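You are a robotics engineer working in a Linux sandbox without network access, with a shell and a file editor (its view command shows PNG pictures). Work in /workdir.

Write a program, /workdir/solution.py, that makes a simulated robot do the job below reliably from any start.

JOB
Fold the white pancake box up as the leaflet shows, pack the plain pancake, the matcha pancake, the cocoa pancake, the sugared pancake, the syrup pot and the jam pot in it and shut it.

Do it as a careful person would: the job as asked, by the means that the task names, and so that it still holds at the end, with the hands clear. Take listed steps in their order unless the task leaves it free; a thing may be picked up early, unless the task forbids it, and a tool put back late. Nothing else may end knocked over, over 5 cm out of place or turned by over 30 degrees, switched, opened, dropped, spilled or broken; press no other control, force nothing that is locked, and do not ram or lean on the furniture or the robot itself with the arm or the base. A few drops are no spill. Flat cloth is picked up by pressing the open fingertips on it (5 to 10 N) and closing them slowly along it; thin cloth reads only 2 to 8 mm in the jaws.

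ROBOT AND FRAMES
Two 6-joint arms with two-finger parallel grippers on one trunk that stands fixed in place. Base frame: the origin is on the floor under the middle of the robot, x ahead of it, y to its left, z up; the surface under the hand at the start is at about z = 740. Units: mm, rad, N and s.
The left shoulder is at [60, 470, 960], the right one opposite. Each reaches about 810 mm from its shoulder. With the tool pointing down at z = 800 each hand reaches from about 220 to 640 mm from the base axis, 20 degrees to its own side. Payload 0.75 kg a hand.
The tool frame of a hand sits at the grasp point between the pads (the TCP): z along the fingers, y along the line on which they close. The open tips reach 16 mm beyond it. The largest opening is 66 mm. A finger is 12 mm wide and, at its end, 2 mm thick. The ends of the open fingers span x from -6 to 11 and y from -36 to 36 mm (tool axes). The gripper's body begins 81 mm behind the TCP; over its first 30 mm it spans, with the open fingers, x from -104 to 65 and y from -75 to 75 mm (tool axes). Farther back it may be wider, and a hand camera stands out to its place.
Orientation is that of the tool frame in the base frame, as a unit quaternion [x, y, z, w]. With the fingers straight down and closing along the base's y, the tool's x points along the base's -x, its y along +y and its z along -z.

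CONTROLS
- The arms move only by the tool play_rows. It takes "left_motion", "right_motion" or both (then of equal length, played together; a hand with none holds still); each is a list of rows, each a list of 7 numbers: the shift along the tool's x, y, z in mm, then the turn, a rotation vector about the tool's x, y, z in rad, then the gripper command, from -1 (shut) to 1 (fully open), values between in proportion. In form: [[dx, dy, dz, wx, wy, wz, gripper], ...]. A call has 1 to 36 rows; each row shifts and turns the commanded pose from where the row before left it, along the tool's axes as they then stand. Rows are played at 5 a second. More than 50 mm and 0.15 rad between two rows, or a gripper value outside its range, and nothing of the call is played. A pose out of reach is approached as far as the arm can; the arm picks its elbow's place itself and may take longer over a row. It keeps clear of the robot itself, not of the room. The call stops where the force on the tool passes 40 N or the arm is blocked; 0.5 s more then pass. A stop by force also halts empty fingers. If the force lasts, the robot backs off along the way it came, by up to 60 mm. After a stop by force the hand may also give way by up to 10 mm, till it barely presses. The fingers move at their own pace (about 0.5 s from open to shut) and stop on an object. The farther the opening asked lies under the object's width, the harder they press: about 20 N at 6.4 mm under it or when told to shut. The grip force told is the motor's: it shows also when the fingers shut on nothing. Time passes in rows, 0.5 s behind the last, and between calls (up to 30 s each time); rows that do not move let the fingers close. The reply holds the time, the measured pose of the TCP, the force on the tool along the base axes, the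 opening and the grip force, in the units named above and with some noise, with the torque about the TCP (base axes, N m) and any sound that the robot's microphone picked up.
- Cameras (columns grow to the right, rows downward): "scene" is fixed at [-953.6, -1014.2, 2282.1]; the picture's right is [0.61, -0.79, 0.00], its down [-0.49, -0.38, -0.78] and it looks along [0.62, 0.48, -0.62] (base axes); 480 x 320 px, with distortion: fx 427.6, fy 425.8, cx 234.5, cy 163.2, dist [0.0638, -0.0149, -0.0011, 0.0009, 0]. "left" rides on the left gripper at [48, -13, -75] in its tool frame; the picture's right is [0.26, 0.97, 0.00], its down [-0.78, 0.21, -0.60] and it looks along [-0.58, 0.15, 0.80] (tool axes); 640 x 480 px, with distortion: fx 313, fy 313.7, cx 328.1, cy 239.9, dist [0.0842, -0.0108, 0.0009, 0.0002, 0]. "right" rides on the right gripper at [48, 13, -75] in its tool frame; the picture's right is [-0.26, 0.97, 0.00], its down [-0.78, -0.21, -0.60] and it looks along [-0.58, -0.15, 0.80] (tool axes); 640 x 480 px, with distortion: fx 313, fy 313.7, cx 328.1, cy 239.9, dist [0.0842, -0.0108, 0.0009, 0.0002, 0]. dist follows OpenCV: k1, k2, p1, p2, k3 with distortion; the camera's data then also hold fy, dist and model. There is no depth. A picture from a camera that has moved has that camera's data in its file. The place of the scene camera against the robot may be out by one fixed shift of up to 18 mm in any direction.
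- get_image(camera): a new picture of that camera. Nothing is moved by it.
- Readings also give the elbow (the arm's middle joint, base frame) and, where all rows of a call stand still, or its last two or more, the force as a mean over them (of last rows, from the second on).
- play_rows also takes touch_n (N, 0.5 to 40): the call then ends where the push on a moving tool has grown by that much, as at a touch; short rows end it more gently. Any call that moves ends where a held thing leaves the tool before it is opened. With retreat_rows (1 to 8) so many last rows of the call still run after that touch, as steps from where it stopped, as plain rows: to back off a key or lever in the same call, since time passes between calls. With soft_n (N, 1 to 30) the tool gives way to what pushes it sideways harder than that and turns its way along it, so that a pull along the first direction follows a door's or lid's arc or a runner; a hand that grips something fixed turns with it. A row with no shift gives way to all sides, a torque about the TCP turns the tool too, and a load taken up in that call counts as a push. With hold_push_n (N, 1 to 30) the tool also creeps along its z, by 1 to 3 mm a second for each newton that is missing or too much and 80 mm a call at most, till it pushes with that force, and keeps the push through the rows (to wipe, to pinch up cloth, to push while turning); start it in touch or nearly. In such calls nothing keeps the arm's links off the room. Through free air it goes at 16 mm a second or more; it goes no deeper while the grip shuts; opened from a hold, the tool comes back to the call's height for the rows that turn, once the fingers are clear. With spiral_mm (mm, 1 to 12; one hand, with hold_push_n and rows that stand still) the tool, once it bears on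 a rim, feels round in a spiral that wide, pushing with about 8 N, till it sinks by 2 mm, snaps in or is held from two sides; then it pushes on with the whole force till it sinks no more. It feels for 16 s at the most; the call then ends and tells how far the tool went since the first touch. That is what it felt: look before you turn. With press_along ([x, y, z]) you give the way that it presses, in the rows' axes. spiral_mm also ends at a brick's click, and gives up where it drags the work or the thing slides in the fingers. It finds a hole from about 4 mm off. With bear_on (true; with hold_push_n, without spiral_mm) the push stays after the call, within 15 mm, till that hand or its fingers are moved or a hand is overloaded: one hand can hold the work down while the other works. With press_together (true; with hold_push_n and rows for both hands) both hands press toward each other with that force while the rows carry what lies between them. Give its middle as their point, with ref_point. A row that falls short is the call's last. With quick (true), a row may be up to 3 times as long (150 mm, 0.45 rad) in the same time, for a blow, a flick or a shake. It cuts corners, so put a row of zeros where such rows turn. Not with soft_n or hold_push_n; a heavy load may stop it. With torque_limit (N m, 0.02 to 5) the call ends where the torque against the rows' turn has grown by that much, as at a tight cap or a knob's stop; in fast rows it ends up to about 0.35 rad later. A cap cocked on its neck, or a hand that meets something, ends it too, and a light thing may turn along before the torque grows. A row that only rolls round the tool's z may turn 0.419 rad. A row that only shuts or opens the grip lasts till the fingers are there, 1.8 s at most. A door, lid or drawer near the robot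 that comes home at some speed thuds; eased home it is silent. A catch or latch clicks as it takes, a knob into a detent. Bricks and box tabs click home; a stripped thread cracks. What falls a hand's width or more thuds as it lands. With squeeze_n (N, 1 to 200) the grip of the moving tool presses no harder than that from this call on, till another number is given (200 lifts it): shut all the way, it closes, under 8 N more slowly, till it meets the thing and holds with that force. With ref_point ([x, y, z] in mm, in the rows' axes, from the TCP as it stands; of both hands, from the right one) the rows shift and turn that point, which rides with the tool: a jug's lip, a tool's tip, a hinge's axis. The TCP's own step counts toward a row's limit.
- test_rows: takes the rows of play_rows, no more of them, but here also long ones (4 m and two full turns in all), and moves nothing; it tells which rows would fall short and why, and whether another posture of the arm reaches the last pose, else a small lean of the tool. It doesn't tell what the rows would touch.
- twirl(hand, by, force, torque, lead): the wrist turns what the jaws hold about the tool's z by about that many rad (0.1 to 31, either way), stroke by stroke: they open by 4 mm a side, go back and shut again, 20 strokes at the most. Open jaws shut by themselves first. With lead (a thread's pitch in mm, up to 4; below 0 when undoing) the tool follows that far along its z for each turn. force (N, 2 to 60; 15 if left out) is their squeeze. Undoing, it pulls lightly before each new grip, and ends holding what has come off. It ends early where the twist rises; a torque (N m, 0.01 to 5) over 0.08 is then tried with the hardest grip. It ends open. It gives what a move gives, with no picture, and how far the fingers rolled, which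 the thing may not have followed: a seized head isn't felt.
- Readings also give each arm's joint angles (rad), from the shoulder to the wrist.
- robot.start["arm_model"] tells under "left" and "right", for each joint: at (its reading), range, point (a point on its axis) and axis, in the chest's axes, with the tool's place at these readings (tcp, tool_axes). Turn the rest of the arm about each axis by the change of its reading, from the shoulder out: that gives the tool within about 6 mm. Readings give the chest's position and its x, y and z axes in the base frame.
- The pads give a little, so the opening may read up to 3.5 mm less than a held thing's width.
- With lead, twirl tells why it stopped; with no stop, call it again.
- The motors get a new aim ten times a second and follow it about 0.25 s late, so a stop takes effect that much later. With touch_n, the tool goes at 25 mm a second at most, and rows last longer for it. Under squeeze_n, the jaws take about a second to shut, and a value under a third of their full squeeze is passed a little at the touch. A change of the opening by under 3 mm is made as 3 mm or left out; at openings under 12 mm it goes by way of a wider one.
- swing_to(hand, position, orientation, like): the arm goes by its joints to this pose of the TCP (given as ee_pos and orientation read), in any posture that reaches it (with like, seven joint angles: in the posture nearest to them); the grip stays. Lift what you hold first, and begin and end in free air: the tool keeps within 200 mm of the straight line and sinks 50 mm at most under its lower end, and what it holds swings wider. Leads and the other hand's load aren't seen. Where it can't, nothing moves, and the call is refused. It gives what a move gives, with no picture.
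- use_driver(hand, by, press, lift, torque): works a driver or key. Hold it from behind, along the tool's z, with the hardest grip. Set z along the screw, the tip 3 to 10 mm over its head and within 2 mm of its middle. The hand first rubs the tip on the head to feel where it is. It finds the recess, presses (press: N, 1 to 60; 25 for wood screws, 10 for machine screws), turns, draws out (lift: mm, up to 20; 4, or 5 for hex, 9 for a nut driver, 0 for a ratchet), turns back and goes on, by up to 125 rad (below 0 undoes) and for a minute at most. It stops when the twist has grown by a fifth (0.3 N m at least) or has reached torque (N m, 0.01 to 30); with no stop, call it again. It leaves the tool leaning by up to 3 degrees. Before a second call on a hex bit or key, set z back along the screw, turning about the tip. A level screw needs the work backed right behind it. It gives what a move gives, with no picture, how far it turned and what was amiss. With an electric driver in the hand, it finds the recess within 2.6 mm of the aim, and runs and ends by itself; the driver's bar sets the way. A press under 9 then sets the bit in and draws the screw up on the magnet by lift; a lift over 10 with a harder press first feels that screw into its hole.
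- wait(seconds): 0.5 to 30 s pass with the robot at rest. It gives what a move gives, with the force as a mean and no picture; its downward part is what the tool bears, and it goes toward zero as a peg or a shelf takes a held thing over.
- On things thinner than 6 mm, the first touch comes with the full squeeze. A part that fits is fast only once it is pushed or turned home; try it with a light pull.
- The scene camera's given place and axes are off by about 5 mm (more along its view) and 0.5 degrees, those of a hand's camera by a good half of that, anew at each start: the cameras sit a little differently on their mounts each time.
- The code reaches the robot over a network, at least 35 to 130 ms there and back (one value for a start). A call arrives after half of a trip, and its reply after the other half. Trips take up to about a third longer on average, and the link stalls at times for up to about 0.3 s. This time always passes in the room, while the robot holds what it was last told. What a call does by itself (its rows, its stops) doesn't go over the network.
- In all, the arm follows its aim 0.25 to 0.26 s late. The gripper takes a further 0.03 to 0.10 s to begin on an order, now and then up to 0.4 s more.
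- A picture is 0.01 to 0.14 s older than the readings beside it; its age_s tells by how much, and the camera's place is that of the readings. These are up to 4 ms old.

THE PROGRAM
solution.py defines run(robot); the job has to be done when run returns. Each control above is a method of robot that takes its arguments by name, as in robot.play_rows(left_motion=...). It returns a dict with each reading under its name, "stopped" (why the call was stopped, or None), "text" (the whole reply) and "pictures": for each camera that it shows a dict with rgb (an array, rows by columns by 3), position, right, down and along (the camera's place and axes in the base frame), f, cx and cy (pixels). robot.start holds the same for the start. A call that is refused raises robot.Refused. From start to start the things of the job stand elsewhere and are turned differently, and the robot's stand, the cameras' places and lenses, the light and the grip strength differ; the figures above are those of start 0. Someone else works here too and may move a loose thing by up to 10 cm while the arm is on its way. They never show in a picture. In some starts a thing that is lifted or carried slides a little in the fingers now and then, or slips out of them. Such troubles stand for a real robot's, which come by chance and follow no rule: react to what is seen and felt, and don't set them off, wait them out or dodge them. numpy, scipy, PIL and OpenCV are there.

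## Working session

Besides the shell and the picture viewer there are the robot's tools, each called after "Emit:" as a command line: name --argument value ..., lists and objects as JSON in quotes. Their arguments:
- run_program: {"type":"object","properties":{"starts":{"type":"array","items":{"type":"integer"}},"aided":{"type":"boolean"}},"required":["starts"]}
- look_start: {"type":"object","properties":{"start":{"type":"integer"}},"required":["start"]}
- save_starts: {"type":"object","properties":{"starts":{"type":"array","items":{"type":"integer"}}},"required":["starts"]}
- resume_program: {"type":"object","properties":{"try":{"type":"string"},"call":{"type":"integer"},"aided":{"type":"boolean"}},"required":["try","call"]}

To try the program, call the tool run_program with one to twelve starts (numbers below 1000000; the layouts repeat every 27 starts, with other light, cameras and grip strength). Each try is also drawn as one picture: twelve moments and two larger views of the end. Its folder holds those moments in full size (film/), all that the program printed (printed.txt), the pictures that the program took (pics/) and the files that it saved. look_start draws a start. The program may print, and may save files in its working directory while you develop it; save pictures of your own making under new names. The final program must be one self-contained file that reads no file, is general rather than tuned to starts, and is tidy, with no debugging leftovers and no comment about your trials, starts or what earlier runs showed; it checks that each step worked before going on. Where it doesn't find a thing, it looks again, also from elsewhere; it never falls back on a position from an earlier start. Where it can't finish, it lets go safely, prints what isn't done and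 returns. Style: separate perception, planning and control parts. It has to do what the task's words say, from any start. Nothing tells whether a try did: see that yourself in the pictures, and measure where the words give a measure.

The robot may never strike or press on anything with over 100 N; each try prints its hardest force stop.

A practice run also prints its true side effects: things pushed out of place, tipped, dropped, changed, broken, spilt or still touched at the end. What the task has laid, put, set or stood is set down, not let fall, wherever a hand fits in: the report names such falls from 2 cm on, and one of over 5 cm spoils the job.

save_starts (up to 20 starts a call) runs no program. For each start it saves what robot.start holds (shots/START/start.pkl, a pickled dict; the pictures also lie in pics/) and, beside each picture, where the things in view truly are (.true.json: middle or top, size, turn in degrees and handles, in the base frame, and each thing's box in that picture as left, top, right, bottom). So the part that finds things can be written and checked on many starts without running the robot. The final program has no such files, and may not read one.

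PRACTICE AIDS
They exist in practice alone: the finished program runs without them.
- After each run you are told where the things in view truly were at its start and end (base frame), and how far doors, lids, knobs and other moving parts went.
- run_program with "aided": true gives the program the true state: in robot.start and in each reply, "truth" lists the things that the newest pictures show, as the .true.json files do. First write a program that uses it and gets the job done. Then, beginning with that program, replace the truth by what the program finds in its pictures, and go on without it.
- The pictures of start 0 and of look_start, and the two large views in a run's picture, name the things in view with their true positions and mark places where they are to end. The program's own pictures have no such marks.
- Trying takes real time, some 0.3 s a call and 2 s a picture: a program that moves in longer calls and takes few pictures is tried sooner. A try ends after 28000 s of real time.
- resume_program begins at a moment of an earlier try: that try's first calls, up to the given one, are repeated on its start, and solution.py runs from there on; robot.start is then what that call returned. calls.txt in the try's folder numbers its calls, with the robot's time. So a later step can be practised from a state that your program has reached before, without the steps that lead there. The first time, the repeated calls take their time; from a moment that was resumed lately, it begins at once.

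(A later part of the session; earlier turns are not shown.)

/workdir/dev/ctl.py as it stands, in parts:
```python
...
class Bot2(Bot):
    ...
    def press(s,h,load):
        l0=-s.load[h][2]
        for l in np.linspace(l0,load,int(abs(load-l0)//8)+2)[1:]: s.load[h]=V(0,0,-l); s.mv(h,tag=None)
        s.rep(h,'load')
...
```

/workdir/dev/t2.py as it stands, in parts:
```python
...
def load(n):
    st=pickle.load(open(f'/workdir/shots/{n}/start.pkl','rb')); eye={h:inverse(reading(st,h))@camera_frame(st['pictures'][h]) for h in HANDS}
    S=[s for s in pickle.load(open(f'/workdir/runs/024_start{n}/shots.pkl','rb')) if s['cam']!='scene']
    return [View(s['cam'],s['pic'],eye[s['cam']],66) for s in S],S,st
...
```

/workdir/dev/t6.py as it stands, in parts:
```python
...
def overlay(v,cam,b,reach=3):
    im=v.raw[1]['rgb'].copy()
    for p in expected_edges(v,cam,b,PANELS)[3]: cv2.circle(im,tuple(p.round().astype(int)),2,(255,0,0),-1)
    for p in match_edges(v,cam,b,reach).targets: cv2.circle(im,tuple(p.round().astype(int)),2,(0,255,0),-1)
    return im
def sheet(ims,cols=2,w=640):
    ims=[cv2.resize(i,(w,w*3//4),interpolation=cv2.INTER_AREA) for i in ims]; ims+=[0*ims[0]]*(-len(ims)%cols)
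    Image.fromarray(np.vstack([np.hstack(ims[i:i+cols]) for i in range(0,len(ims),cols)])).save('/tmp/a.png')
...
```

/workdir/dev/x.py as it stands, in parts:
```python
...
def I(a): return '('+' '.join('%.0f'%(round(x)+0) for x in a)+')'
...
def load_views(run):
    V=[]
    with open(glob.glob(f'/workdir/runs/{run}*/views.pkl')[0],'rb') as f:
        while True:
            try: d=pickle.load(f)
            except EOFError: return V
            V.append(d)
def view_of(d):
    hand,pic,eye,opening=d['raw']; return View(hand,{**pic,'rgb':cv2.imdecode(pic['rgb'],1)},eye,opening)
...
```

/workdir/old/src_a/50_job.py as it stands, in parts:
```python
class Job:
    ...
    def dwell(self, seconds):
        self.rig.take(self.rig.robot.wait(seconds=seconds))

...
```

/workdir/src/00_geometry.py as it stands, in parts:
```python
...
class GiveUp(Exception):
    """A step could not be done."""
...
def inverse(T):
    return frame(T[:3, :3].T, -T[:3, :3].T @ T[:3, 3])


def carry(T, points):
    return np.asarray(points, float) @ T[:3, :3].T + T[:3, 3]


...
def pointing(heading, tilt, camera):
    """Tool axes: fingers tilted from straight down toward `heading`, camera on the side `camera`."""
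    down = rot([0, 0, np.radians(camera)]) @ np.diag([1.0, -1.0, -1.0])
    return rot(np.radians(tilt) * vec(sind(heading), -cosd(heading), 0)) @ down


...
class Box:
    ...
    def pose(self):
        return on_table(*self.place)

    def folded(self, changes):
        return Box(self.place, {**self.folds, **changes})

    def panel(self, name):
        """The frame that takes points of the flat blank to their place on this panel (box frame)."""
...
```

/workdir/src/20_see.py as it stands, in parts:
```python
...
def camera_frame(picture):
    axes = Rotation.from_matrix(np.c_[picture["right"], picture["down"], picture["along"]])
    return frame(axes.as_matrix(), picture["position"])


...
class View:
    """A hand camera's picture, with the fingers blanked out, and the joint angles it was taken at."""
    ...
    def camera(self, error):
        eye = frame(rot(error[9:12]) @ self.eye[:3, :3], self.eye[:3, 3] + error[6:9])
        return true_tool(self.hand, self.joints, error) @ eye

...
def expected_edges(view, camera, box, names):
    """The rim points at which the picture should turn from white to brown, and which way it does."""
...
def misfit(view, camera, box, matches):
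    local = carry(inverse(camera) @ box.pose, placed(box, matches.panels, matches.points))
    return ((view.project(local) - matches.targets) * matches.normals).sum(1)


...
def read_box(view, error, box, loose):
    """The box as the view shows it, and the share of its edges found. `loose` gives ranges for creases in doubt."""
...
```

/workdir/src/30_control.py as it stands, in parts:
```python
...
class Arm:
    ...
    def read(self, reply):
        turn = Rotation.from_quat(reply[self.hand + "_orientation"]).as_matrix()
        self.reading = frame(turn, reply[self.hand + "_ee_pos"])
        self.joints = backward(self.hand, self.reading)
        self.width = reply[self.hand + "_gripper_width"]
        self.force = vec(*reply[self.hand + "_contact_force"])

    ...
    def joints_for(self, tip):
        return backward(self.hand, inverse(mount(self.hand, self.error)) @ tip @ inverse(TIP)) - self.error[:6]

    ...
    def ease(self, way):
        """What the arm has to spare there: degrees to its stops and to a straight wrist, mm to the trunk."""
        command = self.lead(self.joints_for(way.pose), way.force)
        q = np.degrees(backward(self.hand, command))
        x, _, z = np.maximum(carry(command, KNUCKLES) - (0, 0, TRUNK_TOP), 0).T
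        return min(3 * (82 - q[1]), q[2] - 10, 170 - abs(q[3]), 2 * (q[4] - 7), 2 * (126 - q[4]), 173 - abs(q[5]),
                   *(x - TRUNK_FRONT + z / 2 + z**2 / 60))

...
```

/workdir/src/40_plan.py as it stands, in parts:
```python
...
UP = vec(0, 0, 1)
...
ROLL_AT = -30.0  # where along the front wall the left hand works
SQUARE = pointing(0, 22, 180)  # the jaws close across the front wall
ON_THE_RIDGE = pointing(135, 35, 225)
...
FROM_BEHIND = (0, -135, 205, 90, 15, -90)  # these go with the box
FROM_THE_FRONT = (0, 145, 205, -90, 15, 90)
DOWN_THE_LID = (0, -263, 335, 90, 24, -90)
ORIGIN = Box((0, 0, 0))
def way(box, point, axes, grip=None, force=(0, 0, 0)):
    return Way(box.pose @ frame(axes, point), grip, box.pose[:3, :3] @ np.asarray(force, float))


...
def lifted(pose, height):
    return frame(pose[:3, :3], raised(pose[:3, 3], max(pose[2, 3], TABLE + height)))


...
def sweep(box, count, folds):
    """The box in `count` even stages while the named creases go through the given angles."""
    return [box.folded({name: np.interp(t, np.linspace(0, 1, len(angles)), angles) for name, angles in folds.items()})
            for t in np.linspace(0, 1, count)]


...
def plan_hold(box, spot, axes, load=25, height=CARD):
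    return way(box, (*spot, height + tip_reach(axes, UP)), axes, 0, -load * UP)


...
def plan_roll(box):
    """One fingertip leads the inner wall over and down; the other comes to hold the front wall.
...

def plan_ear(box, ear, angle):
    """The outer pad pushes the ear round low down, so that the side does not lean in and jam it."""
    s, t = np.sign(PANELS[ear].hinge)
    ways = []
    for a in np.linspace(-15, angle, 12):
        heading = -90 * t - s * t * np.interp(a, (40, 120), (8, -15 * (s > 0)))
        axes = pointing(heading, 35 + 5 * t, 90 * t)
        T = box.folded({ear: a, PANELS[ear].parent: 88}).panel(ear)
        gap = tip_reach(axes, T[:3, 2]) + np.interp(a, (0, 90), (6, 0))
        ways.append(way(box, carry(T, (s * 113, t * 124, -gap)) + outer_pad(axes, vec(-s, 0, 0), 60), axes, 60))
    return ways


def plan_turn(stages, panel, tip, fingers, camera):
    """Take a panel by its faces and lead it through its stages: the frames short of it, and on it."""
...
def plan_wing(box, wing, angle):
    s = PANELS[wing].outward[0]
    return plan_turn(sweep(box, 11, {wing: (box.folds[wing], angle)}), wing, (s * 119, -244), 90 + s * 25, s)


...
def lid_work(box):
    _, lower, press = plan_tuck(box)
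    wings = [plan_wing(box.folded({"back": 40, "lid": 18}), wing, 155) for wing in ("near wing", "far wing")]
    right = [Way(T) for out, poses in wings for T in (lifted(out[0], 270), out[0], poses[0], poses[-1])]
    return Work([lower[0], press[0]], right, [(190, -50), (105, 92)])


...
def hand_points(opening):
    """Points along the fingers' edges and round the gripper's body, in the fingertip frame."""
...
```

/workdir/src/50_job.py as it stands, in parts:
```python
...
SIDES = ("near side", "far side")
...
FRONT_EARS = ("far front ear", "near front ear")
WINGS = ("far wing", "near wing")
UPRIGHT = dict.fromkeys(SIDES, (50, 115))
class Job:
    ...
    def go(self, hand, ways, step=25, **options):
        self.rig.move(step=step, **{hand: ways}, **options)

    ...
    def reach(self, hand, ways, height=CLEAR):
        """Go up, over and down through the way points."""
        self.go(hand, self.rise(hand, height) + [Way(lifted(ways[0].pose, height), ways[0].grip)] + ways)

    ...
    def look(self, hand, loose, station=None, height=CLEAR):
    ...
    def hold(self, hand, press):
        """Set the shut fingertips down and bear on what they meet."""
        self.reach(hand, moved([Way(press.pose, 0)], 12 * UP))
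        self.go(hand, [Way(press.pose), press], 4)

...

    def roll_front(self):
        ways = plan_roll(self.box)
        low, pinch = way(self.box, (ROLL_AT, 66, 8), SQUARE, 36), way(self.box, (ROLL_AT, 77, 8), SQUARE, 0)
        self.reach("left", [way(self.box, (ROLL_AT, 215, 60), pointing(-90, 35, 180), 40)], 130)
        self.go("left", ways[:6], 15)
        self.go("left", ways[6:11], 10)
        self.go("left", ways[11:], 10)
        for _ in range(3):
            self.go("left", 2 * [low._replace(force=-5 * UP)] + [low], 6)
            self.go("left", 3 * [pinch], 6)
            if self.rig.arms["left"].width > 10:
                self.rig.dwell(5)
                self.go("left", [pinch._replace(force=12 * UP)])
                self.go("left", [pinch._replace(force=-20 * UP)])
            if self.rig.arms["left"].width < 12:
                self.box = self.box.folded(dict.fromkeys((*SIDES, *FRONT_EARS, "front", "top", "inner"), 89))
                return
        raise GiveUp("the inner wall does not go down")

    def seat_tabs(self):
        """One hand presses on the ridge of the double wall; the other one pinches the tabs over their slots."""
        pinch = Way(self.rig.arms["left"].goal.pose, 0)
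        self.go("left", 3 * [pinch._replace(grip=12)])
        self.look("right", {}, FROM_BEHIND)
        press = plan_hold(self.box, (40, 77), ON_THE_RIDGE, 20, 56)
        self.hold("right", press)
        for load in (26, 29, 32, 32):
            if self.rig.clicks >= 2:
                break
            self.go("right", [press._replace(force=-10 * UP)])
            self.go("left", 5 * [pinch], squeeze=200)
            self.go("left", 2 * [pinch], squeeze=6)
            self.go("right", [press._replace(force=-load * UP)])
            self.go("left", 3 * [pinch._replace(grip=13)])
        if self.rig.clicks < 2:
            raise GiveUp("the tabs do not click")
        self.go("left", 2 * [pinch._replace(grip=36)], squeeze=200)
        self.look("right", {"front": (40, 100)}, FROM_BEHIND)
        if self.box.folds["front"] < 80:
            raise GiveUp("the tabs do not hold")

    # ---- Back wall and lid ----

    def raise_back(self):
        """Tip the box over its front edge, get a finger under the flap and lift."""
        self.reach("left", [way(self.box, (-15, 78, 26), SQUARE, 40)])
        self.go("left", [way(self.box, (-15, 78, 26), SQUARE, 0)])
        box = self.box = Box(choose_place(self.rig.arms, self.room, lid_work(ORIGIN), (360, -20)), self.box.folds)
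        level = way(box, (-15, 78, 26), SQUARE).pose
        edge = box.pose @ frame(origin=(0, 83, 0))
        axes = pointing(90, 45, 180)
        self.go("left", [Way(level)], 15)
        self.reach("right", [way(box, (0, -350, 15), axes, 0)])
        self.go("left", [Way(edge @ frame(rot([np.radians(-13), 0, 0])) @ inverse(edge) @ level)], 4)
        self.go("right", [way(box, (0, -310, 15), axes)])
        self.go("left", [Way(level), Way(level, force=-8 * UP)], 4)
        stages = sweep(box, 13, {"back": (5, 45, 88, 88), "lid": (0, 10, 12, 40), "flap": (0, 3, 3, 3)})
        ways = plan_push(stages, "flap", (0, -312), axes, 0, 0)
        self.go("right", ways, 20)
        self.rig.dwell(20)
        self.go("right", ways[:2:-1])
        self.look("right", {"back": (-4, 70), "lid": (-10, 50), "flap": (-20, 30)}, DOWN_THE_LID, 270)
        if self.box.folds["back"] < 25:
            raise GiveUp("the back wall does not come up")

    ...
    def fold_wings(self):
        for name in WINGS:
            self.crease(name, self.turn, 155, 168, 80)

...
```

```bash
cd /workdir/dev; cat t6.py; python3 - <<'E'
from x import *
V=load_views('062')
for i,d in enumerate(V): print(i,d['tag'],d['time'],{k:round(v) for k,v in d['folds'].items() if k in('back','lid','flap','far wing','near wing')},sorted(d['fresh']))
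E
```

```text
from x import *
from PIL import Image
def deg(e): e=e.copy(); e[:6]*=57.3; e[9:12]*=57.3; e[15:]*=57.3; return e
def overlay(v,cam,b,reach=3):
    im=v.raw[1]['rgb'].copy()
    for p in expected_edges(v,cam,b,PANELS)[3]: cv2.circle(im,tuple(p.round().astype(int)),2,(255,0,0),-1)
    for p in match_edges(v,cam,b,reach).targets: cv2.circle(im,tuple(p.round().astype(int)),2,(0,255,0),-1)
    return im
def sheet(ims,cols=2,w=640):
    ims=[cv2.resize(i,(w,w*3//4),interpolation=cv2.INTER_AREA) for i in ims]; ims+=[0*ims[0]]*(-len(ims)%cols)
    Image.fromarray(np.vstack([np.hstack(ims[i:i+cols]) for i in range(0,len(ims),cols)])).save('/tmp/a.png')
if __name__=='__main__':
    V=[view_of(d) for d in load_views('052_start8')[:20]]; c=Calibration()
    b=c.learn(V[:8],Box((465,-175,9)),(60,45,30,20,12,8,5,3,3)); [print(deg(e)) for e in c.errors.values()]
    b=Box((397,-149,4))
    sheet([overlay(V[k],V[k].camera(c.errors[V[k].hand]),b,6) for k in (8,11,14,15)],2,560)
0 box look:50 661.9 {'back': 0, 'lid': 0, 'flap': 0, 'near wing': 0, 'far wing': 0} ['far front ear', 'far side', 'front', 'inner', 'near back ear', 'near front ear', 'near side', 'top']
1 box look:50 690.8 {'back': 0, 'lid': 0, 'flap': 0, 'near wing': 0, 'far wing': 0} ['far front ear', 'far side', 'front', 'inner', 'near back ear', 'near front ear', 'near side', 'top']
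2 box look:50 746.9 {'back': 44, 'lid': 17, 'flap': 2, 'near wing': 0, 'far wing': 0} ['far front ear', 'far side', 'front', 'inner', 'near back ear', 'near front ear', 'near side', 'top']
3 box look:50 786.1 {'back': 48, 'lid': 4, 'flap': 1, 'near wing': 0, 'far wing': 87} ['far front ear', 'far side', 'front', 'inner', 'near back ear', 'near front ear', 'near side', 'top']
4 box look:50 820.7 {'back': 54, 'lid': -15, 'flap': -10, 'near wing': 0, 'far wing': 87} ['far front ear', 'far side', 'front', 'inner', 'near back ear', 'near front ear', 'near side', 'top']
```

```bash
cd /workdir/dev; python3 - <<'E'
from t6 import *
V=load_views('062'); ims=[]
for d in V[2:4]:
    v=view_of(d); b,s=read_box(v,d['error'],Box(*d['prior']),d['loose'])
    ims.append(overlay(v,v.camera(d['error']),b))
sheet(ims,2,640)
E
```

```text
(no output)
```

View /tmp/a.png

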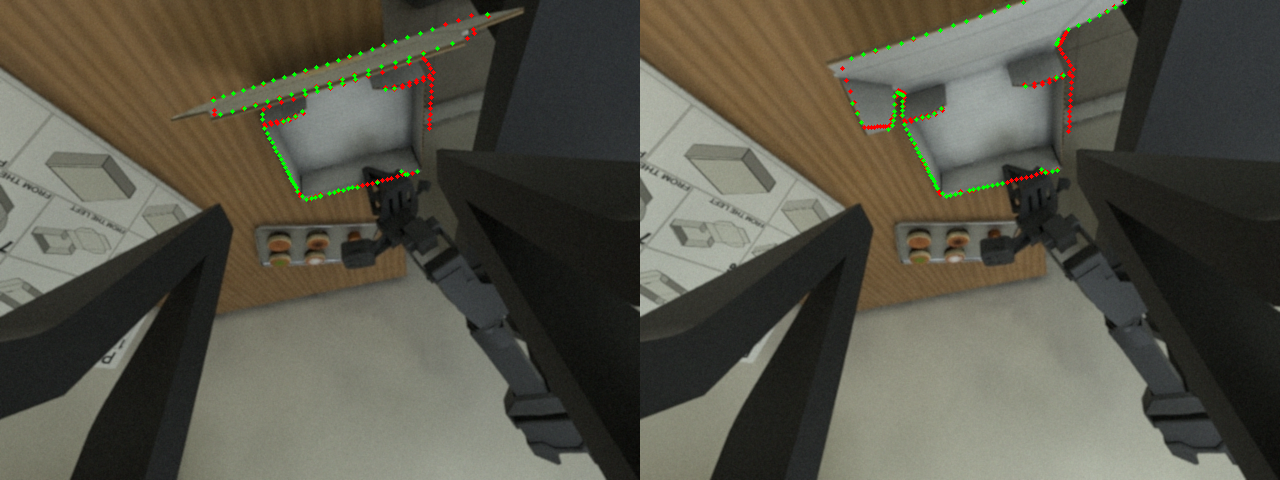

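```bash
cd /workdir/dev; cat > t11.py <<'E'
from x import *
import itertools
st=pickle.load(open('/workdir/shots/5/start.pkl','rb')); A={h:Arm(h,st) for h in HANDS}; R=A['right']
BASE=dict.fromkeys((*SIDES,*FRONT_EARS,*BACK_EARS,'front','top','inner'),89)
def gap(b,T,opening,skip):
    P=carry(T,hand_points(opening))
    return min((carry(inverse(b.pose@b.panel(s.panel)),P)@s.normals.T-s.offsets).max(-1).min() for s in SLABS if s.panel!=skip)
if __name__=='__main__':
  for wing in WINGS:
    s=PANELS[wing].outward[0]
    for f,cam in itertools.product((25,15,8,0),(1,-1)):
        out=[]
        for bl in ((42,14),(45,22)):
          for place in ((345,-40,0),(368,-36,0),(350,0,0),(376,12,0)):
            b=Box(place).folded({**BASE,'back':bl[0],'lid':bl[1]}); S=sweep(b,11,{wing:(0,160)})
            o,p=plan_turn(S,wing,(s*119,-244),90+s*f,cam)
            Ts=[lifted(o[0],270),o[0]]+p+[o[6],lifted(o[6],270)]
            out.append('%4.0f'%min(R.ease(Way(T)) for T in Ts))
        q=np.degrees([R.joints_for(T) for T in Ts])
        print(wing,f,cam,*out,'| j4',I([q[:,3].min(),q[:,3].max()]),'j5',I([q[:,4].min(),q[:,4].max()]),'j6',I([q[2,5],q[7,5],q[12,5]]),'gap',I([gap(S[i],p[i],3,wing) for i in (0,6,8,9,10)]),I([gap(S[0],p[0],64,wing),gap(S[6],p[6],40,wing)]))
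E
python3 t11.py
```

```text
far wing 25 1   19    9   17  -10   10  -10  -10  -10 | j4 (-12 35) j5 (34 123) j6 (22 -42 -105) gap (16 16 -1 -1 -1) (28 14)
far wing 25 -1   -6   -6   -4  -10   -6  -10  -10  -10 | j4 (-11 35) j5 (34 123) j6 (-159 138 74) gap (16 16 0 -1 -1) (30 14)
far wing 15 1   14   15   23   25   34   22   25   -2 | j4 (3 29) j5 (41 112) j6 (19 -46 -124) gap (14 8 -1 -1 -1) (21 6)
far wing 15 -1   -5   -7   -6   -3   -6   -7   -3   -1 | j4 (3 28) j5 (41 109) j6 (-162 133 55) gap (16 12 -1 -1 -1) (30 12)
far wing 8 1    9   10   16   18   34   33   38   25 | j4 (12 25) j5 (47 95) j6 (18 -50 -133) gap (8 -1 -1 -1 -1) (16 -1)
far wing 8 -1   -4   -5   -7   -4   -5   -6   -4   -2 | j4 (12 25) j5 (48 94) j6 (-162 129 47) gap (12 6 -1 -1 -1) (22 4)
far wing 0 1    5    7   11   14   27   27   32   33 | j4 (20 24) j5 (56 81) j6 (19 -57 -140) gap (2 -1 -1 -1 -1) (8 -1)
far wing 0 -1   -2   -3   -7   -6   -4   -4   -5   -3 | j4 (20 24) j5 (56 80) j6 (-161 122 40) gap (6 -1 -1 -1 -1) (8 -1)
near wing 25 1    0   -6    3   -0   -6   -7   -4   -4 | j4 (-40 26) j5 (22 90) j6 (105 143 -174) gap (16 16 0 -1 -1) (30 14)
near wing 25 -1    3   -3    8    2   31   26   34   30 | j4 (-42 26) j5 (22 90) j6 (-72 -37 6) gap (16 16 -1 -1 -1) (28 14)
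near wing 15 1    8   12    1    5   -6   -7   -4   -3 | j4 (-7 26) j5 (24 78) j6 (65 135 -174) gap (16 12 -1 -1 -1) (30 12)
near wing 15 -1   -4    0   -2    1   31   30   32   32 | j4 (-8 26) j5 (23 79) j6 (-113 -44 6) gap (14 8 -1 -1 -1) (21 6)
near wing 8 1   16   16   10    9   -5   -6   -3   -2 | j4 (8 26) j5 (29 71) j6 (46 127 -173) gap (12 6 -1 -1 -1) (22 4)
near wing 8 -1   -4    0   -3   -5   38   32   41   40 | j4 (7 25) j5 (29 71) j6 (-133 -52 7) gap (8 -1 -1 -1 -1) (16 -1)
near wing 0 1   21   21   15   14   -3   -5   -2   -1 | j4 (18 25) j5 (38 63) j6 (32 114 -171) gap (6 -1 -1 -1 -1) (8 -1)
near wing 0 -1   -3   -6   -7   -6   23   19   29   26 | j4 (17 24) j5 (37 63) j6 (-147 -65 9) gap (2 -1 -1 -1 -1) (8 -1)
```

```bash
cd /workdir/dev; cat > t12.py <<'E'
from t11 import *
pic=st['pictures']['right']; eye=inverse(R.reading)@camera_frame(pic); V=View('right',{**pic,'rgb':0*pic['rgb']+100},eye,66)
names=['back','lid','flap','far wing','near wing']
def cov(b,T):
    cam=T@inverse(TIP)@eye; p,pts,n,px=expected_edges(V,cam,b,PANELS)
    if len(p)<20: return np.full(5,99.),0
    m=Matches(p,pts,n,px,0); x0=vec(*b.place,*[b.folds[k] for k in names])
    f=lambda x:misfit(V,cam,Box(x[:3],{**b.folds,**dict(zip(names,x[3:]))}),m)
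    J=np.array([f(x0+d)-f(x0) for d in 1e-3*np.eye(8)])/1e-3
    return np.sqrt(np.diag(np.linalg.inv(J@J.T+1e-3*np.eye(8))))[3:]*5,min((p==k).sum() for k in names[2:])
C=[{'back':45,'lid':20},{'back':42,'lid':14,'flap':-20,'near wing':85},{'back':45,'lid':20,'flap':-20,'near wing':85,'far wing':85},{'back':42,'lid':20,'flap':58,'near wing':85,'far wing':85}]
res=[]
for u,v,z,(h,t),c in itertools.product((0,60),(-100,-150,-200,-260,-340,-420),(290,340),((90,0),(90,15),(90,30),(45,20),(135,20)),(90,-90,180,0)):
    Ts=[way(Box(p),(u,v,z),pointing(h,t,c)).pose for p in ((345,-40,0),(376,12,0))]
    e=min(R.ease(Way(T)) for T in Ts)
    if e<12: continue
    b=Box((345,-40,0)); r=[cov(b.folded({**BASE,**k}),Ts[0]) for k in C]; s=np.max([a for a,_ in r],0)
    res.append((s@(1,1,.5,.3,.3),(u,v,z,h,t,c),s,min(n for _,n in r),e,I(np.degrees(R.joints_for(Ts[0])))))
res.sort(key=lambda r:r[0])
for r in res[:14]: print('%.1f'%r[0],*r[1:4],'e%.0f'%r[4],r[5])
print(np.max([cov(b.folded({**BASE,**k}),way(b,DOWN_THE_LID[:3],pointing(*DOWN_THE_LID[3:])).pose)[0] for k in C],0))
E
time python3 t12.py
```

```text
10.9 (0, -200, 290, 45, 20, 90) [2.6 3.5 5.8 4.1 2.3] 7 e43 (37 -1 98 3 64 126)
11.3 (60, -200, 290, 45, 20, 90) [2.4 3.4 6.4 3.7 3.7] 10 e49 (31 8 88 5 65 119)
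11.7 (60, -260, 290, 90, 30, 90) [2.9 4.1 3.2 5.6 4.7] 4 e69 (10 10 89 30 78 94)
11.7 (0, -200, 290, 90, 15, 90) [2.8 3.9 5.4 4.9 2.7] 2 e49 (31 6 89 13 77 119)
12.1 (0, -260, 340, 90, 30, 90) [3.4 4.7 3.7 3.3 4. ] 11 e66 (12 -2 92 29 84 100)
12.1 (60, -200, 290, 90, 15, 90) [2.9 4.  6.1 4.1 3.2] 7 e52 (26 16 77 14 80 115)
12.2 (60, -200, 340, 45, 20, 90) [2.9 3.9 6.6 4.4 2.6] 15 e48 (31 8 79 5 74 120)
12.2 (60, -260, 340, 90, 30, 90) [3.1 4.5 4.2 3.8 4.7] 13 e59 (10 9 80 30 86 99)
12.2 (0, -200, 340, 45, 20, 90) [2.9 4.1 6.4 3.7 2.9] 18 e43 (37 -2 88 3 73 126)
12.4 (60, -200, 290, 45, 20, 0) [3.3 4.3 4.2 3.5 5.4] 14 e23 (32 8 88 5 65 -150)
13.1 (60, -200, 290, 90, 30, 90) [3.2 4.5 5.6 4.9 3.7] 12 e63 (19 13 85 30 73 103)
13.2 (60, -200, 290, 135, 20, 90) [3.1 4.3 6.3 4.9 3.8] 5 e37 (24 26 65 19 97 115)
13.6 (0, -260, 290, 90, 30, 90) [ 3.1  4.1  3.1 11.6  4.4] 3 e71 (12 -1 101 30 76 95)
13.7 (0, -200, 340, 90, 15, 90) [3.7 5.1 5.6 3.8 3.2] 7 e47 (31 6 79 13 87 121)
[  2.6   3.5   5.7 158.1   4.4]
real	0m17.388s
user	0m16.910s
sys	0m0.056s
```

```bash
cd /workdir; python3 - <<'E'
p='src/40_plan.py'; s=open(p).read()
s=s.replace("DOWN_THE_LID = (0, -263, 335, 90, 24, -90)","OVER_THE_LID = (30, -205, 315, 60, 22, 90)")
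s=s.replace("wing, (s * 119, -244), 90 + s * 25, s)","wing, (s * 125, -244), 87 + s * 22, s)")
s=s.replace('box.folded({"back": 40, "lid": 18}), wing, 155)','box.folded({"back": 44, "lid": 19}), wing, 150)')
open(p,'w').write(s)
p='src/50_job.py'; s=open(p).read()
s=s.replace("DOWN_THE_LID","OVER_THE_LID").replace('WINGS = ("far wing", "near wing")','WINGS = ("near wing", "far wing")').replace('"lid": (0, 10, 12, 40)','"lid": (0, 10, 12, 46)')
s=s.replace("self.turn, 155, 168, 80)","self.turn, 152, 162, 76)")
s=s.replace("(40, 77), ON_THE_RIDGE, 20, 56)","(40, 75), ON_THE_RIDGE, 25, 56)")
s=s.replace('''        self.go("left", 2 * [pinch._replace(grip=36)], squeeze=200)
''','''        self.go("left", 2 * [pinch._replace(grip=36)], squeeze=200)
        self.go("right", [press._replace(force=-30 * UP)])
        self.rig.dwell(10)
''')
open(p,'w').write(s)
E
```

```text
(no output)
```

Emit:
resume_program --try "060_start8" --call 181 --aided true

```text
start 8: the program ran to its end; ended at 1207 s after 177 calls; force stops 0; side effects: none; picture: runs/063_start8/film.png
truly, at the start (base frame, mm): white pancake box middle [459.0, -165.0, 741.0], turned -170.0 degrees; plain pancake middle [581.0, 218.0, 756.0], turned -111.0 degrees; white pancake box inside top [460.0, -167.0, 743.0], turned -170.0 degrees; matcha pancake middle [612.0, 298.0, 756.0], turned -31.0 degrees; cocoa pancake middle [497.0, 251.0, 756.0], turned 49.0 degrees; sugared pancake middle [528.0, 331.0, 756.0], turned 129.0 degrees; syrup pot middle [413.0, 283.0, 756.0], turned 69.0 degrees; jam pot middle [444.0, 364.0, 756.0], turned 69.0 degrees; steel tray middle [511.0, 292.0, 746.0], turned 69.0 degrees; white pancake box right front ear middle [315.0, -81.0,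 741.0], turned to -0.0 degrees (shut 90.0, open 0.0); white pancake box right side middle [333.0, -187.0, 741.0], turned to 0.0 degrees (shut 90.0, open 0.0); white pancake box wall top middle [436.0, -29.0, 741.0], turned to -0.0 degrees (shut 90.0, open 0.0); white pancake box inner wall middle [431.0, 0.0, 741.0], turned to -0.0 degrees (shut 90.0, open 0.0); white pancake box front wall middle [441.0, -59.0, 741.0], turned to -0.0 degrees (shut 90.0, open 0.0); white pancake box right back ear middle [352.0, -293.0, 741.0], turned to 0.0 degrees (shut 90.0, open 0.0); white pancake box left front ear middle [567.0, -37.0, 741.0], turned to -0.0 degrees (shut 90.0, open 0.0)
truly, at the end (base frame, mm): white pancake box middle [376.0, -43.0, 741.0], turned -179.0 degrees; white pancake box wall top middle [374.0, 36.0, 795.0], turned to 79.0 degrees (shut 90.0, open 0.0); white pancake box front wall middle [374.0, 39.0, 768.0], turned to 89.6 degrees (shut 90.0, open 0.0); white pancake box lid flap middle [375.0, 28.0, 772.0], turned to 87.1 degrees (shut 90.0, open 0.0); white pancake box inner wall middle [375.0, 32.0, 770.0], turned to 100.1 degrees (shut 90.0, open 0.0); white pancake box lid middle [376.0, -50.0, 794.0], turned to 92.6 degrees (shut 90.0, open 0.0); white pancake box left lid wing middle [474.0, -45.0, 774.0], turned to 88.0 degrees (shut 90.0, open 0.0); white pancake box left side middle [478.0, -41.0, 768.0], turned to 89.5 degrees (shut 90.0, open 0.0); white pancake box right side middle [274.0, -45.0, 768.0], turned to 89.5 degrees (shut 90.0, open 0.0); white pancake box back wall middle [378.0, -125.0, 768.0], turned to 87.6 degrees (shut 90.0, open 0.0); white pancake box right back ear middle [305.0, -123.0, 768.0], turned to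 89.5 degrees (shut 90.0, open 0.0); steel tray middle [511.0, 292.0, 746.0], turned 69.0 degrees
truly, parts that move: white pancake box right front ear turns from 90 (shut) to 0 (open) degrees: -0 at the start, -0 to 90 on the way, 89.6 at the end; white pancake box right side turns from 90 (shut) to 0 (open) degrees: 0 at the start, 0 to 89.5 on the way, 89.5 at the end; white pancake box wall top turns from 90 (shut) to 0 (open) degrees: -0 at the start, -0 to 82.2 on the way, 79 at the end; white pancake box inner wall turns from 90 (shut) to 0 (open) degrees: -0 at the start, -0 to 120.6 on the way, 100.1 at the end; white pancake box front wall turns from 90 (shut) to 0 (open) degrees: -0 at the start, -0 to 90.5 on the way, 89.6 at the end; white pancake box right back ear turns from 90 (shut) to 0 (open) degrees: 0 at the start, 0 to 90.1 on the way, 89.5 at the end; white pancake box left front ear turns from 90 (shut) to 0 (open) degrees: -0 at the start, -0 to 90 on the way, 89.6 at the end; white pancake box back wall turns from 90 (shut) to 0 (open) degrees: 0 at the start, 0 to 90.5 on the way, 87.6 at the end
```

```bash
cd /workdir; dev/lg 1; dev/vb 'seat_tabs' 1 16 | cut -c1-110; dev/vb 'turn' 1 20 | sed 's/front 9.*inner [0-9]*//; s/ns 8.*nfe [0-9]*//; s/fs 8.*ffe [0-9]*//'
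```

```text
== 063_start8
 662 r (391 -117 0) d(0 2 1) s0.6
   ! 686 heard: click, click
 703 r (389 -119 2) d(-2 3 2) s0.6 front 90/90
 place (376 -52 0) spare 9 edge 300.0
   ! 730 the left wrist leant on something, up to 8 N
   ! 750 the left wrist leant on something, up to 6 N
   ! 755 the left wrist leant on something, up to 4 N
 760 r (378 -49 1) d(2 3 0) s0.8 back 45/44 lid 19/20? flap 0/-0
 812 r (377 -49 2) d(2 3 1) s0.7 back 46/45 lid 17/19? flap 2/1 nw 88/88?
   ~ turn:278 right j2 67 j3 0 j4 35 j5 73..124 j6 112
 854 r (377 -49 2) d(2 3 1) s0.7 back 52/46? lid 5/13? flap 4/-13 fw 86/87?
 879 r (376 -50 1) d(2 3 0) s0.7 back 41/34? lid 13/20? flap 61/55
 893 l (372 -50 3) d(-2 3 2) s0.4
 932 l (374 -46 1) d(0 7 0) s0.6
 968 l (372 -49 1) d(-2 4 0) s0.8
 1007 l (373 -50 3) d(-1 3 2) s0.6
 1033 l (372 -45 1) d(-2 8 0) s0.5
 1067 l (379 -52 0) d(5 1 -1) s0.4
 1095 l (372 -49 1) d(-2 4 0) s0.6
 1125 l (374 -45 2) d(-2 3 1) s0.7
 packed pla(52 -31 15) mat(-52 -33 15) coc(52 26 15) sug(-54 29 15) syr(-3 -28 15) jam(2 25 15)
 1138 l (374 -45 3) d(-2 3 2) s0.4
 1206 l (378 -39 2) d(2 4 1) s0.5 lid 90/93
ALL DONE
seat_tabs/202 raise_back/215 wings/231 flap/241 pack/336 shut/355
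659 seat_tabs:230 l (-32 78 8) e(0 2 0) F(-3 8 0) w12 (389 -118 -1) front 90 top 56 inner 120 ns 88 nfe 90
670 seat_tabs:237 r (40 79 57) e(0 1 2) F(-3 -2 11) w0 (389 -120 -1) front 90 top 64 inner 114 ns 88 nfe 90 fs
672 seat_tabs:238 l (-32 81 8) e(-2 1 0) F(-4 8 0) w8 (390 -120 0) front 90 top 64 inner 115 ns 88 nfe 90 fs 8
674 seat_tabs:239 l (-32 81 8) e(-2 1 0) F(-4 7 -1) w8 (390 -120 0) front 90 top 64 inner 115 ns 88 nfe 90 fs 
675 seat_tabs:240 r (40 78 57) e(0 0 2) F(7 4 23) w0 (390 -120 0) front 90 top 64 inner 115 ns 88 nfe 90 fs 88
677 seat_tabs:241 l (-32 81 8) e(-2 0 0) F(0 -3 -1) w13 (390 -120 0) front 90 top 69 inner 108 ns 88 nfe 90 fs
679 seat_tabs:237 r (40 78 57) e(0 0 2) F(-8 -5 7) w0 (390 -120 0) front 90 top 69 inner 108 ns 88 nfe 90 fs 8
681 seat_tabs:238 l (-33 83 8) e(-2 -1 0) F(0 -4 2) w8 (391 -122 0) front 90 top 70 inner 110 ns 88 nfe 90 fs 
682 seat_tabs:239 l (-33 82 8) e(-2 -1 0) F(-1 2 0) w9 (391 -121 0) front 90 top 70 inner 110 ns 88 nfe 90 fs 
684 seat_tabs:240 r (39 79 57) e(1 -1 1) F(0 0 24) w0 (391 -121 0) front 90 top 71 inner 109 ns 88 nfe 90 fs 8
686 seat_tabs:241 l (-33 82 8) e(-2 -1 0) F(-2 2 -1) w13 (391 -121 0) front 90 top 80 inner 99 ns 89 nfe 90 fs
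687 seat_tabs:244 l (-33 82 8) e(-2 -1 0) F(-1 1 -1) w36 (391 -121 0) front 90 top 80 inner 99 ns 89 nfe 90 fs
688 seat_tabs:245 r (39 79 57) e(1 -2 1) F(2 2 26) w0 (391 -121 0) front 90 top 81 inner 98 ns 89 nfe 90 fs 89
CKPT seat_tabs 704.5
775 turn:278 r (-122 -163 138) e(0 2 1) F(1 2 1) w66 (376 -52 1)  back 44 lid 20  fs 89
777 turn:279 r (-122 -163 138) e(0 1 0) F(0 -1 0) w2 (376 -52 1)  back 44 lid 20  fs 89
784 turn:280 r (-66 -154 144) e(-2 -1 -1) F(-4 -2 0) w2 (375 -51 0)  back 43 lid 19 flap -36  nw 147 fs 89
805 turn:282 r (-92 -139 210) e(0 0 -1) F(-3 -3 -2) w40 (375 -52 1)  back 45 lid 19 flap 1  nw 88 fs 89
 ~ turn:278 right j2 67 j3 0 j4 35 j5 73..124 j6 112
818 turn:278 r (129 -163 138) e(1 0 1) F(6 2 1) w66 (375 -52 1)  back 45 lid 19  fs 89
820 turn:279 r (129 -163 138) e(1 0 1) F(6 1 1) w2 (375 -52 1)  back 45 lid 19  fs 89
827 turn:280 r (76 -151 144) e(2 -4 0) F(1 -3 0) w2 (375 -52 1)  back 46 lid 14 flap -31  fw 144
848 turn:282 r (100 -146 210) e(0 1 0) F(4 2 0) w40 (375 -52 1)  flap -13  fs 89 fw 87
862 turn:278 r (4 -207 182) e(-2 0 1) F(-1 0 -1) w66 (375 -52 1)  back 44 lid 18 flap -13  fs 89
864 turn:279 r (5 -207 182) e(-1 0 1) F(-2 -1 0) w2 (374 -52 1)  back 42 lid 18 flap -16  fs 89
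869 turn:280 r (5 -194 166) e(0 2 -2) F(0 1 -1) w2 (374 -53 1)  back 34 lid 20 flap 103  nw 88
875 turn:282 r (-25 -177 227) e(-1 0 -2) F(0 -1 -2) w40 (374 -53 1)  flap 55  nw 88 fs 89
```

View /workdir/runs/063_start8/film.png

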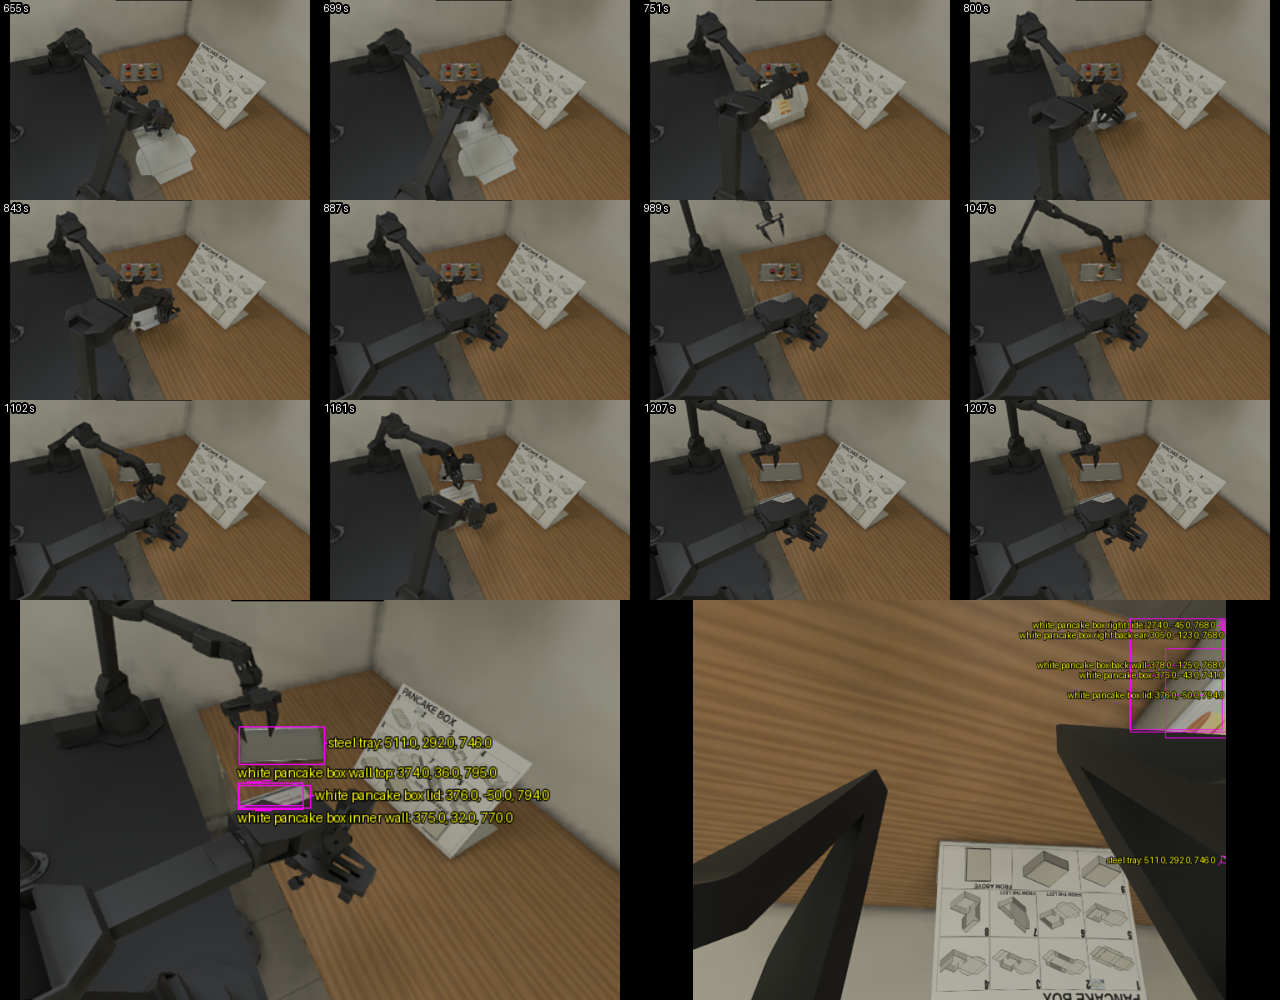

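```bash
cd /workdir; dev/vb 'shut\|raise_back' 1 30 | sed 's/front 9.*inner [0-9]*//; s/ns [89].*nfe [0-9]*//; s/fs [89].*ffe [0-9]*//'; grep -h "items\|jump" runs/063_start8/verb.txt | head -30
```

```text
707 raise_back:255 l (-13 82 26) e(0 3 -1) F(1 -2 -1) w40 (391 -122 0)   
709 raise_back:256 l (-12 80 26) e(-1 2 -1) F(-2 4 1) w8 (390 -120 0)   
711 raise_back:261 l (-14 81 26) e(0 2 -1) F(1 -3 0) w8 (374 -55 -1)   
716 raise_back:262 r (9 -348 15) e(1 0 0) F(0 0 -1) w0 (373 -54 -1)   
718 raise_back:263 l (-13 83 26) e(0 2 -1) F(1 0 0) w8 (373 -51 -1) tilt 12   
720 raise_back:264 r (8 -311 15) e(2 1 1) F(0 0 0) w0 (373 -51 -1) tilt 12  back 10  ffe 90
722 raise_back:265 l (-12 81 26) e(-1 1 -1) F(1 -2 4) w8 (372 -55 -1)  back 8 lid 7  ffe 90
730 raise_back:268 r (1 41 184) e(3 -4 2) F(-2 -8 4) w0 (375 -53 0) tilt 1  back 91 lid 42 flap -10  ffe 90
755 raise_back:270 r (-4 -256 153) e(0 1 0) F(2 0 0) w0 (376 -52 1)  back 44 lid 20  ffe 90
CKPT raise_back 762.0
1155 shut:365 r (5 -70 74) e(1 2 1) F(2 -1 1) w66 (376 -47 1)  back 89 lid 30 fw 87
1157 shut:366 r (5 -58 63) e(1 -1 0) F(-2 -3 2) w66 (376 -47 1)  back 90 lid 52 flap 55
1161 shut:367 l (3 37 163) e(-1 -1 12) F(-4 9 -1) w60 (376 -45 1) back 90 lid 51 flap 55 nw 88 fs 89 fw 87
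1163 shut:369 l (3 39 123) e(1 0 0) F(3 -4 2) w60 (376 -47 1) top 79 inner 100 back 88 lid 58 flap 78 fw 87
1165 shut:370 l (6 27 108) e(-3 -4 4) F(-1 7 1) w61 (373 -46 2) top 79 inner 100 back 88 lid 61 flap 121 fw 87
1165 shut:370 r (7 -59 63) e(0 2 1) F(-1 -5 -1) w66 (373 -46 2) top 79 inner 100 back 88 lid 61 flap 121 fw 87
1168 shut:372 l (7 38 73) e(-5 -7 4) F(2 0 0) w56 (372 -45 2)  back 89 lid 70 flap 124
1172 shut:373 l (2 48 59) e(-1 -1 -2) F(3 -7 8) w61 (376 -43 1)  back 90 lid 92 flap 88
1172 shut:373 r (5 -62 63) e(1 2 1) F(-1 1 0) w66 (376 -43 1)  back 90 lid 92 flap 88
1195 shut:375 l (2 48 120) e(-1 -1 -2) F(4 -7 0) w61 (376 -43 1)  back 88 lid 93 flap 87
1198 shut:376 r (6 -122 83) e(1 0 0) F(2 0 -1) w66 (376 -43 1)  back 88 lid 93 flap 87
CKPT shut 1206.8
   jump white pancake box (390 -120 742) (374 -55 742) 0
 items 896 syr(-3 5) jam(-4 5) coc(-1 6)
 items 899 syr(-3 5) coc(-2 5) pla(-1 7) jam(-4 5) mat(-3 8)
 items 902 syr(-3 5) jam(-4 4) coc(-2 5) sug(-3 6) mat(-2 8) pla(-1 7)
 items 906 coc(-2 6) pla(-1 8) jam(-3 4) mat(-2 9) sug(-2 7)
 items 914 syr(-2 5) coc(-1 6)
   jump syrup pot (414 284 756) (388 33 820) 0
   jump syrup pot (388 33 820) (376 -82 822) 0
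 items 940 syr(2 4)
 items 948 jam(-3 5) sug(-2 7)
   jump jam pot (444 364 756) (455 306 756) 0
 items 975 syr(3 5)
 items 979 jam(-4 6) coc(-1 5)
 items 982 coc(-2 5) pla(-1 7) jam(-3 5) mat(-3 8)
 items 985 jam(-3 5) coc(-1 5) sug(-2 6) mat(-2 8) pla(0 7)
 items 988 coc(-2 6) pla(-1 7) jam(-3 5) mat(-2 8) sug(-3 7)
 items 994 jam(-3 6) sug(-2 7) coc(-1 5)
   jump jam pot (456 306 756) (376 -28 823) 0
 items 1014 jam(2 4) syr(3 5)
 items 1020 pla(-1 8) mat(-2 9)
   jump plain pancake (581 218 756) (427 -83 823) 0
 items 1040 pla(3 5)
 items 1048 mat(-2 8)
   jump matcha pancake (612 297 756) (412 34 823) 1
   jump matcha pancake (412 34 823) (323 -85 820) 0
 items 1074 mat(3 4)
 items 1080 coc(-2 6) sug(-2 7)
   jump cocoa pancake (498 249 756) (429 -25 827) 1
 items 1102 coc(1 4) pla(3 5) syr(3 4)
 items 1108 sug(-3 8)
```

```bash
cd /workdir; grep -h -A9 "items 948" runs/063_start8/verb.txt | cut -c1-100;  python3 - <<'E'
p='src/50_job.py'; s=open(p).read()
a=s.index("    def roll_front"); b=s.index("    # ---- Back wall and lid")
s=s[:a]+'''    def roll_front(self):
        ways = plan_roll(self.box)
        low = plan_pinch(self.box, 36)
        self.reach("left", [way(self.box, (ROLL_AT, 215, 60), pointing(-90, 35, 180), 40)], 130)
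        self.go("left", ways[:6], 15)
        self.go("left", ways[6:11], 10)
        self.go("left", ways[11:], 10)
        self.go("left", 2 * [low._replace(force=-5 * UP)] + [low], 6)
        self.box = self.box.folded({**dict.fromkeys((*SIDES, *FRONT_EARS, "front"), 88), "top": 55, "inner": 92})
        self.look("right", {"inner": (0, 120)}, FROM_BEHIND)
        if self.box.folds["inner"] < 70:
            raise GiveUp("the inner wall does not go down")

    def seat_tabs(self):
        """One hand presses on the ridge of the double wall; the other one pinches the tabs over their slots."""
        def press(load):
            return plan_hold(self.box, (40, 75), ON_THE_RIDGE, load, 56)

        def pinch(*grips, **options):
            self.go("left", [plan_pinch(self.box, grip) for grip in grips], **options)

        self.hold("right", press(28))
        pinch(30, 24, 18, 12, 6, 0)
        self.rig.dwell(15)
        for load in (26, 29, 32, 32, 32):
            self.go("right", [press(5)])
            pinch(0, 0, 0, 0, 0, squeeze=200)
            pinch(0, 0, squeeze=6)
            self.go("right", [press(load)])
            pinch(13, 13, 13, squeeze=200)
            if self.rig.clicks >= 2:
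                break
        else:
            raise GiveUp("the tabs do not click")
        pinch(36, 36)
        self.go("right", [press(30)])
        self.rig.dwell(15)
        self.box = self.box.folded(dict.fromkeys((*SIDES, *FRONT_EARS, "top", "inner"), 89.5))
        self.look("right", {"front": (40, 100)}, FROM_BEHIND)
        if self.box.folds["front"] < 80:
            raise GiveUp("the tabs do not hold")

'''+s[b:]
s=s.replace('"lid": (0, 10, 12, 46)','"lid": (0, 10, 12, 41)')
open(p,'w').write(s)
p='src/40_plan.py'; s=open(p).read()
s=s.replace('''def plan_ear(''','''def plan_pinch(box, grip):
    """The jaws round the foot of the double wall, the outer pad at the front wall's face."""
    return way(box, (ROLL_AT, min(84 - grip / 2, 78.5), 8), SQUARE, grip)


def plan_ear(''',1)
open(p,'w').write(s)
E
dev/stub seat_tabs False
```

```text
 items 948 jam(-3 5) sug(-2 7)
   jump jam pot (444 364 756) (455 306 756) 0
951 put:333 l (75 421 14) e(0 1 0) F(0 0 0) w57 (374 -53 1) inner 100 back 37 lid 19 flap 55 nbe 89 
956 put:335 l (75 421 14) e(0 0 1) F(1 0 1) w0 (374 -53 1) inner 100 back 37 lid 19 flap 55 nbe 89 n
968 put:336 l (0 33 80) e(0 0 0) F(2 -4 0) w0 (374 -53 1) inner 100 back 37 lid 19 flap 55 ns 89 nbe
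 look 968 l (372 -49 1) d(-2 4 0) s0.8 
972 put:339 l (3 29 14) e(1 1 1) F(3 -5 -1) w0 (374 -53 1) front 90 top 79 inner 100 back 37 ns 89 n
975 put:340 l (3 29 80) e(1 -1 -1) F(3 -4 0) w50 (374 -53 1) front 90 top 79 inner 100 back 37 ns 89
 items 975 syr(3 5)
979 stand:36 l (-66 444 320) e(1 1 0) F(1 -1 0) w66 (374 -53 1) back 37 lid 19 flap 55 nbe 89 nw 88 
```

Emit:
resume_program --try "059_start8" --call 168 --aided true

```text
start 8: the program ran to its end; ended at 645 s after 10 calls; force stops 0; side effects: pancake box front is still touched; pancake box inner is still touched; picture: runs/064_start8/film.png
truly, at the start (base frame, mm): white pancake box middle [459.0, -165.0, 741.0], turned -170.0 degrees; plain pancake middle [581.0, 218.0, 756.0], turned -111.0 degrees; white pancake box inside top [460.0, -167.0, 743.0], turned -170.0 degrees; matcha pancake middle [612.0, 298.0, 756.0], turned -31.0 degrees; cocoa pancake middle [497.0, 251.0, 756.0], turned 49.0 degrees; sugared pancake middle [528.0, 331.0, 756.0], turned 129.0 degrees; syrup pot middle [413.0, 283.0, 756.0], turned 69.0 degrees; jam pot middle [444.0, 364.0, 756.0], turned 69.0 degrees; steel tray middle [511.0, 292.0, 746.0], turned 69.0 degrees; white pancake box right front ear middle [315.0, -81.0, 741.0], turned to -0.0 degrees (shut 90.0, open 0.0); white pancake box right side middle [333.0, -187.0, 741.0], turned to 0.0 degrees (shut 90.0, open 0.0); white pancake box wall top middle [436.0, -29.0, 741.0], turned to -0.0 degrees (shut 90.0, open 0.0); white pancake box inner wall middle [431.0, 0.0, 741.0], turned to -0.0 degrees (shut 90.0, open 0.0); white pancake box front wall middle [441.0, -59.0, 741.0], turned to -0.0 degrees (shut 90.0, open 0.0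); white pancake box right back ear middle [352.0, -293.0, 741.0], turned to 0.0 degrees (shut 90.0, open 0.0); white pancake box left front ear middle [567.0, -37.0, 741.0], turned to -0.0 degrees (shut 90.0, open 0.0)
truly, at the end (base frame, mm): white pancake box middle [388.0, -118.0, 742.0], turned 180.0 degrees; plain pancake middle [581.0, 218.0, 756.0], turned -111.0 degrees; white pancake box inside top [388.0, -120.0, 743.0], turned 180.0 degrees; matcha pancake middle [612.0, 298.0, 756.0], turned -31.0 degrees; cocoa pancake middle [497.0, 251.0, 756.0], turned 49.0 degrees; sugared pancake middle [528.0, 331.0, 756.0], turned 129.0 degrees; syrup pot middle [413.0, 283.0, 756.0], turned 69.0 degrees; jam pot middle [444.0, 364.0, 756.0], turned 69.0 degrees; white pancake box inner wall middle [388.0, -55.0, 778.0], turned to 99.2 degrees (shut 90.0, open 0.0); white pancake box right front ear middle [314.0, -40.0, 770.0], turned to 89.4 degrees (shut 90.0, open 0.0); white pancake box wall top middle [388.0, -38.0, 797.0], turned to 47.1 degrees (shut 90.0, open 0.0); white pancake box right side middle [284.0, -118.0, 768.0], turned to 86.1 degrees (shut 90.0, open 0.0); white pancake box left front ear middle [462.0, -40.0, 770.0], turned to 89.4 degrees (shut 90.0, open 0.0); white pancake box right back ear middle [313.0, -197.0, 770.0], turned to 88.9 degrees (shut 90.0, open 0.0); white pancake box left side middle [491.0, -119.0, 768.0], turned to 86.1 degrees (shut 90.0, open 0.0); white pancake box back wall middle [387.0, -227.0, 742.0], turned to 0.0 degrees (shut 90.0, open 0.0)
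truly, parts that move: white pancake box right front ear turns from 90 (shut) to 0 (open) degrees: -0 at the start, -0 to 94.9 on the way, 89.4 at the end; white pancake box right side turns from 90 (shut) to 0 (open) degrees: 0 at the start, 0 to 86.1 on the way, 86.1 at the end; white pancake box wall top turns from 90 (shut) to 0 (open) degrees: -0 at the start, -0 to 51 on the way, 47.1 at the end; white pancake box inner wall turns from 90 (shut) to 0 (open) degrees: -0 at the start, -0 to 99.4 on the way, 99.2 at the end; white pancake box front wall turns from 90 (shut) to 0 (open) degrees: -0 at the start, -0 to 90.9 on the way, 88.4 at the end; white pancake box right back ear turns from 90 (shut) to 0 (open) degrees: 0 at the start, 0 to 88.9 on the way, 88.9 at the end; white pancake box left front ear turns from 90 (shut) to 0 (open) degrees: -0 at the start, -0 to 89.4 on the way, 89.4 at the end; white pancake box back wall turns from 90 (shut) to 0 (open) degrees: 0 at the start, 0 to 0 on the way, 0 at the end
```

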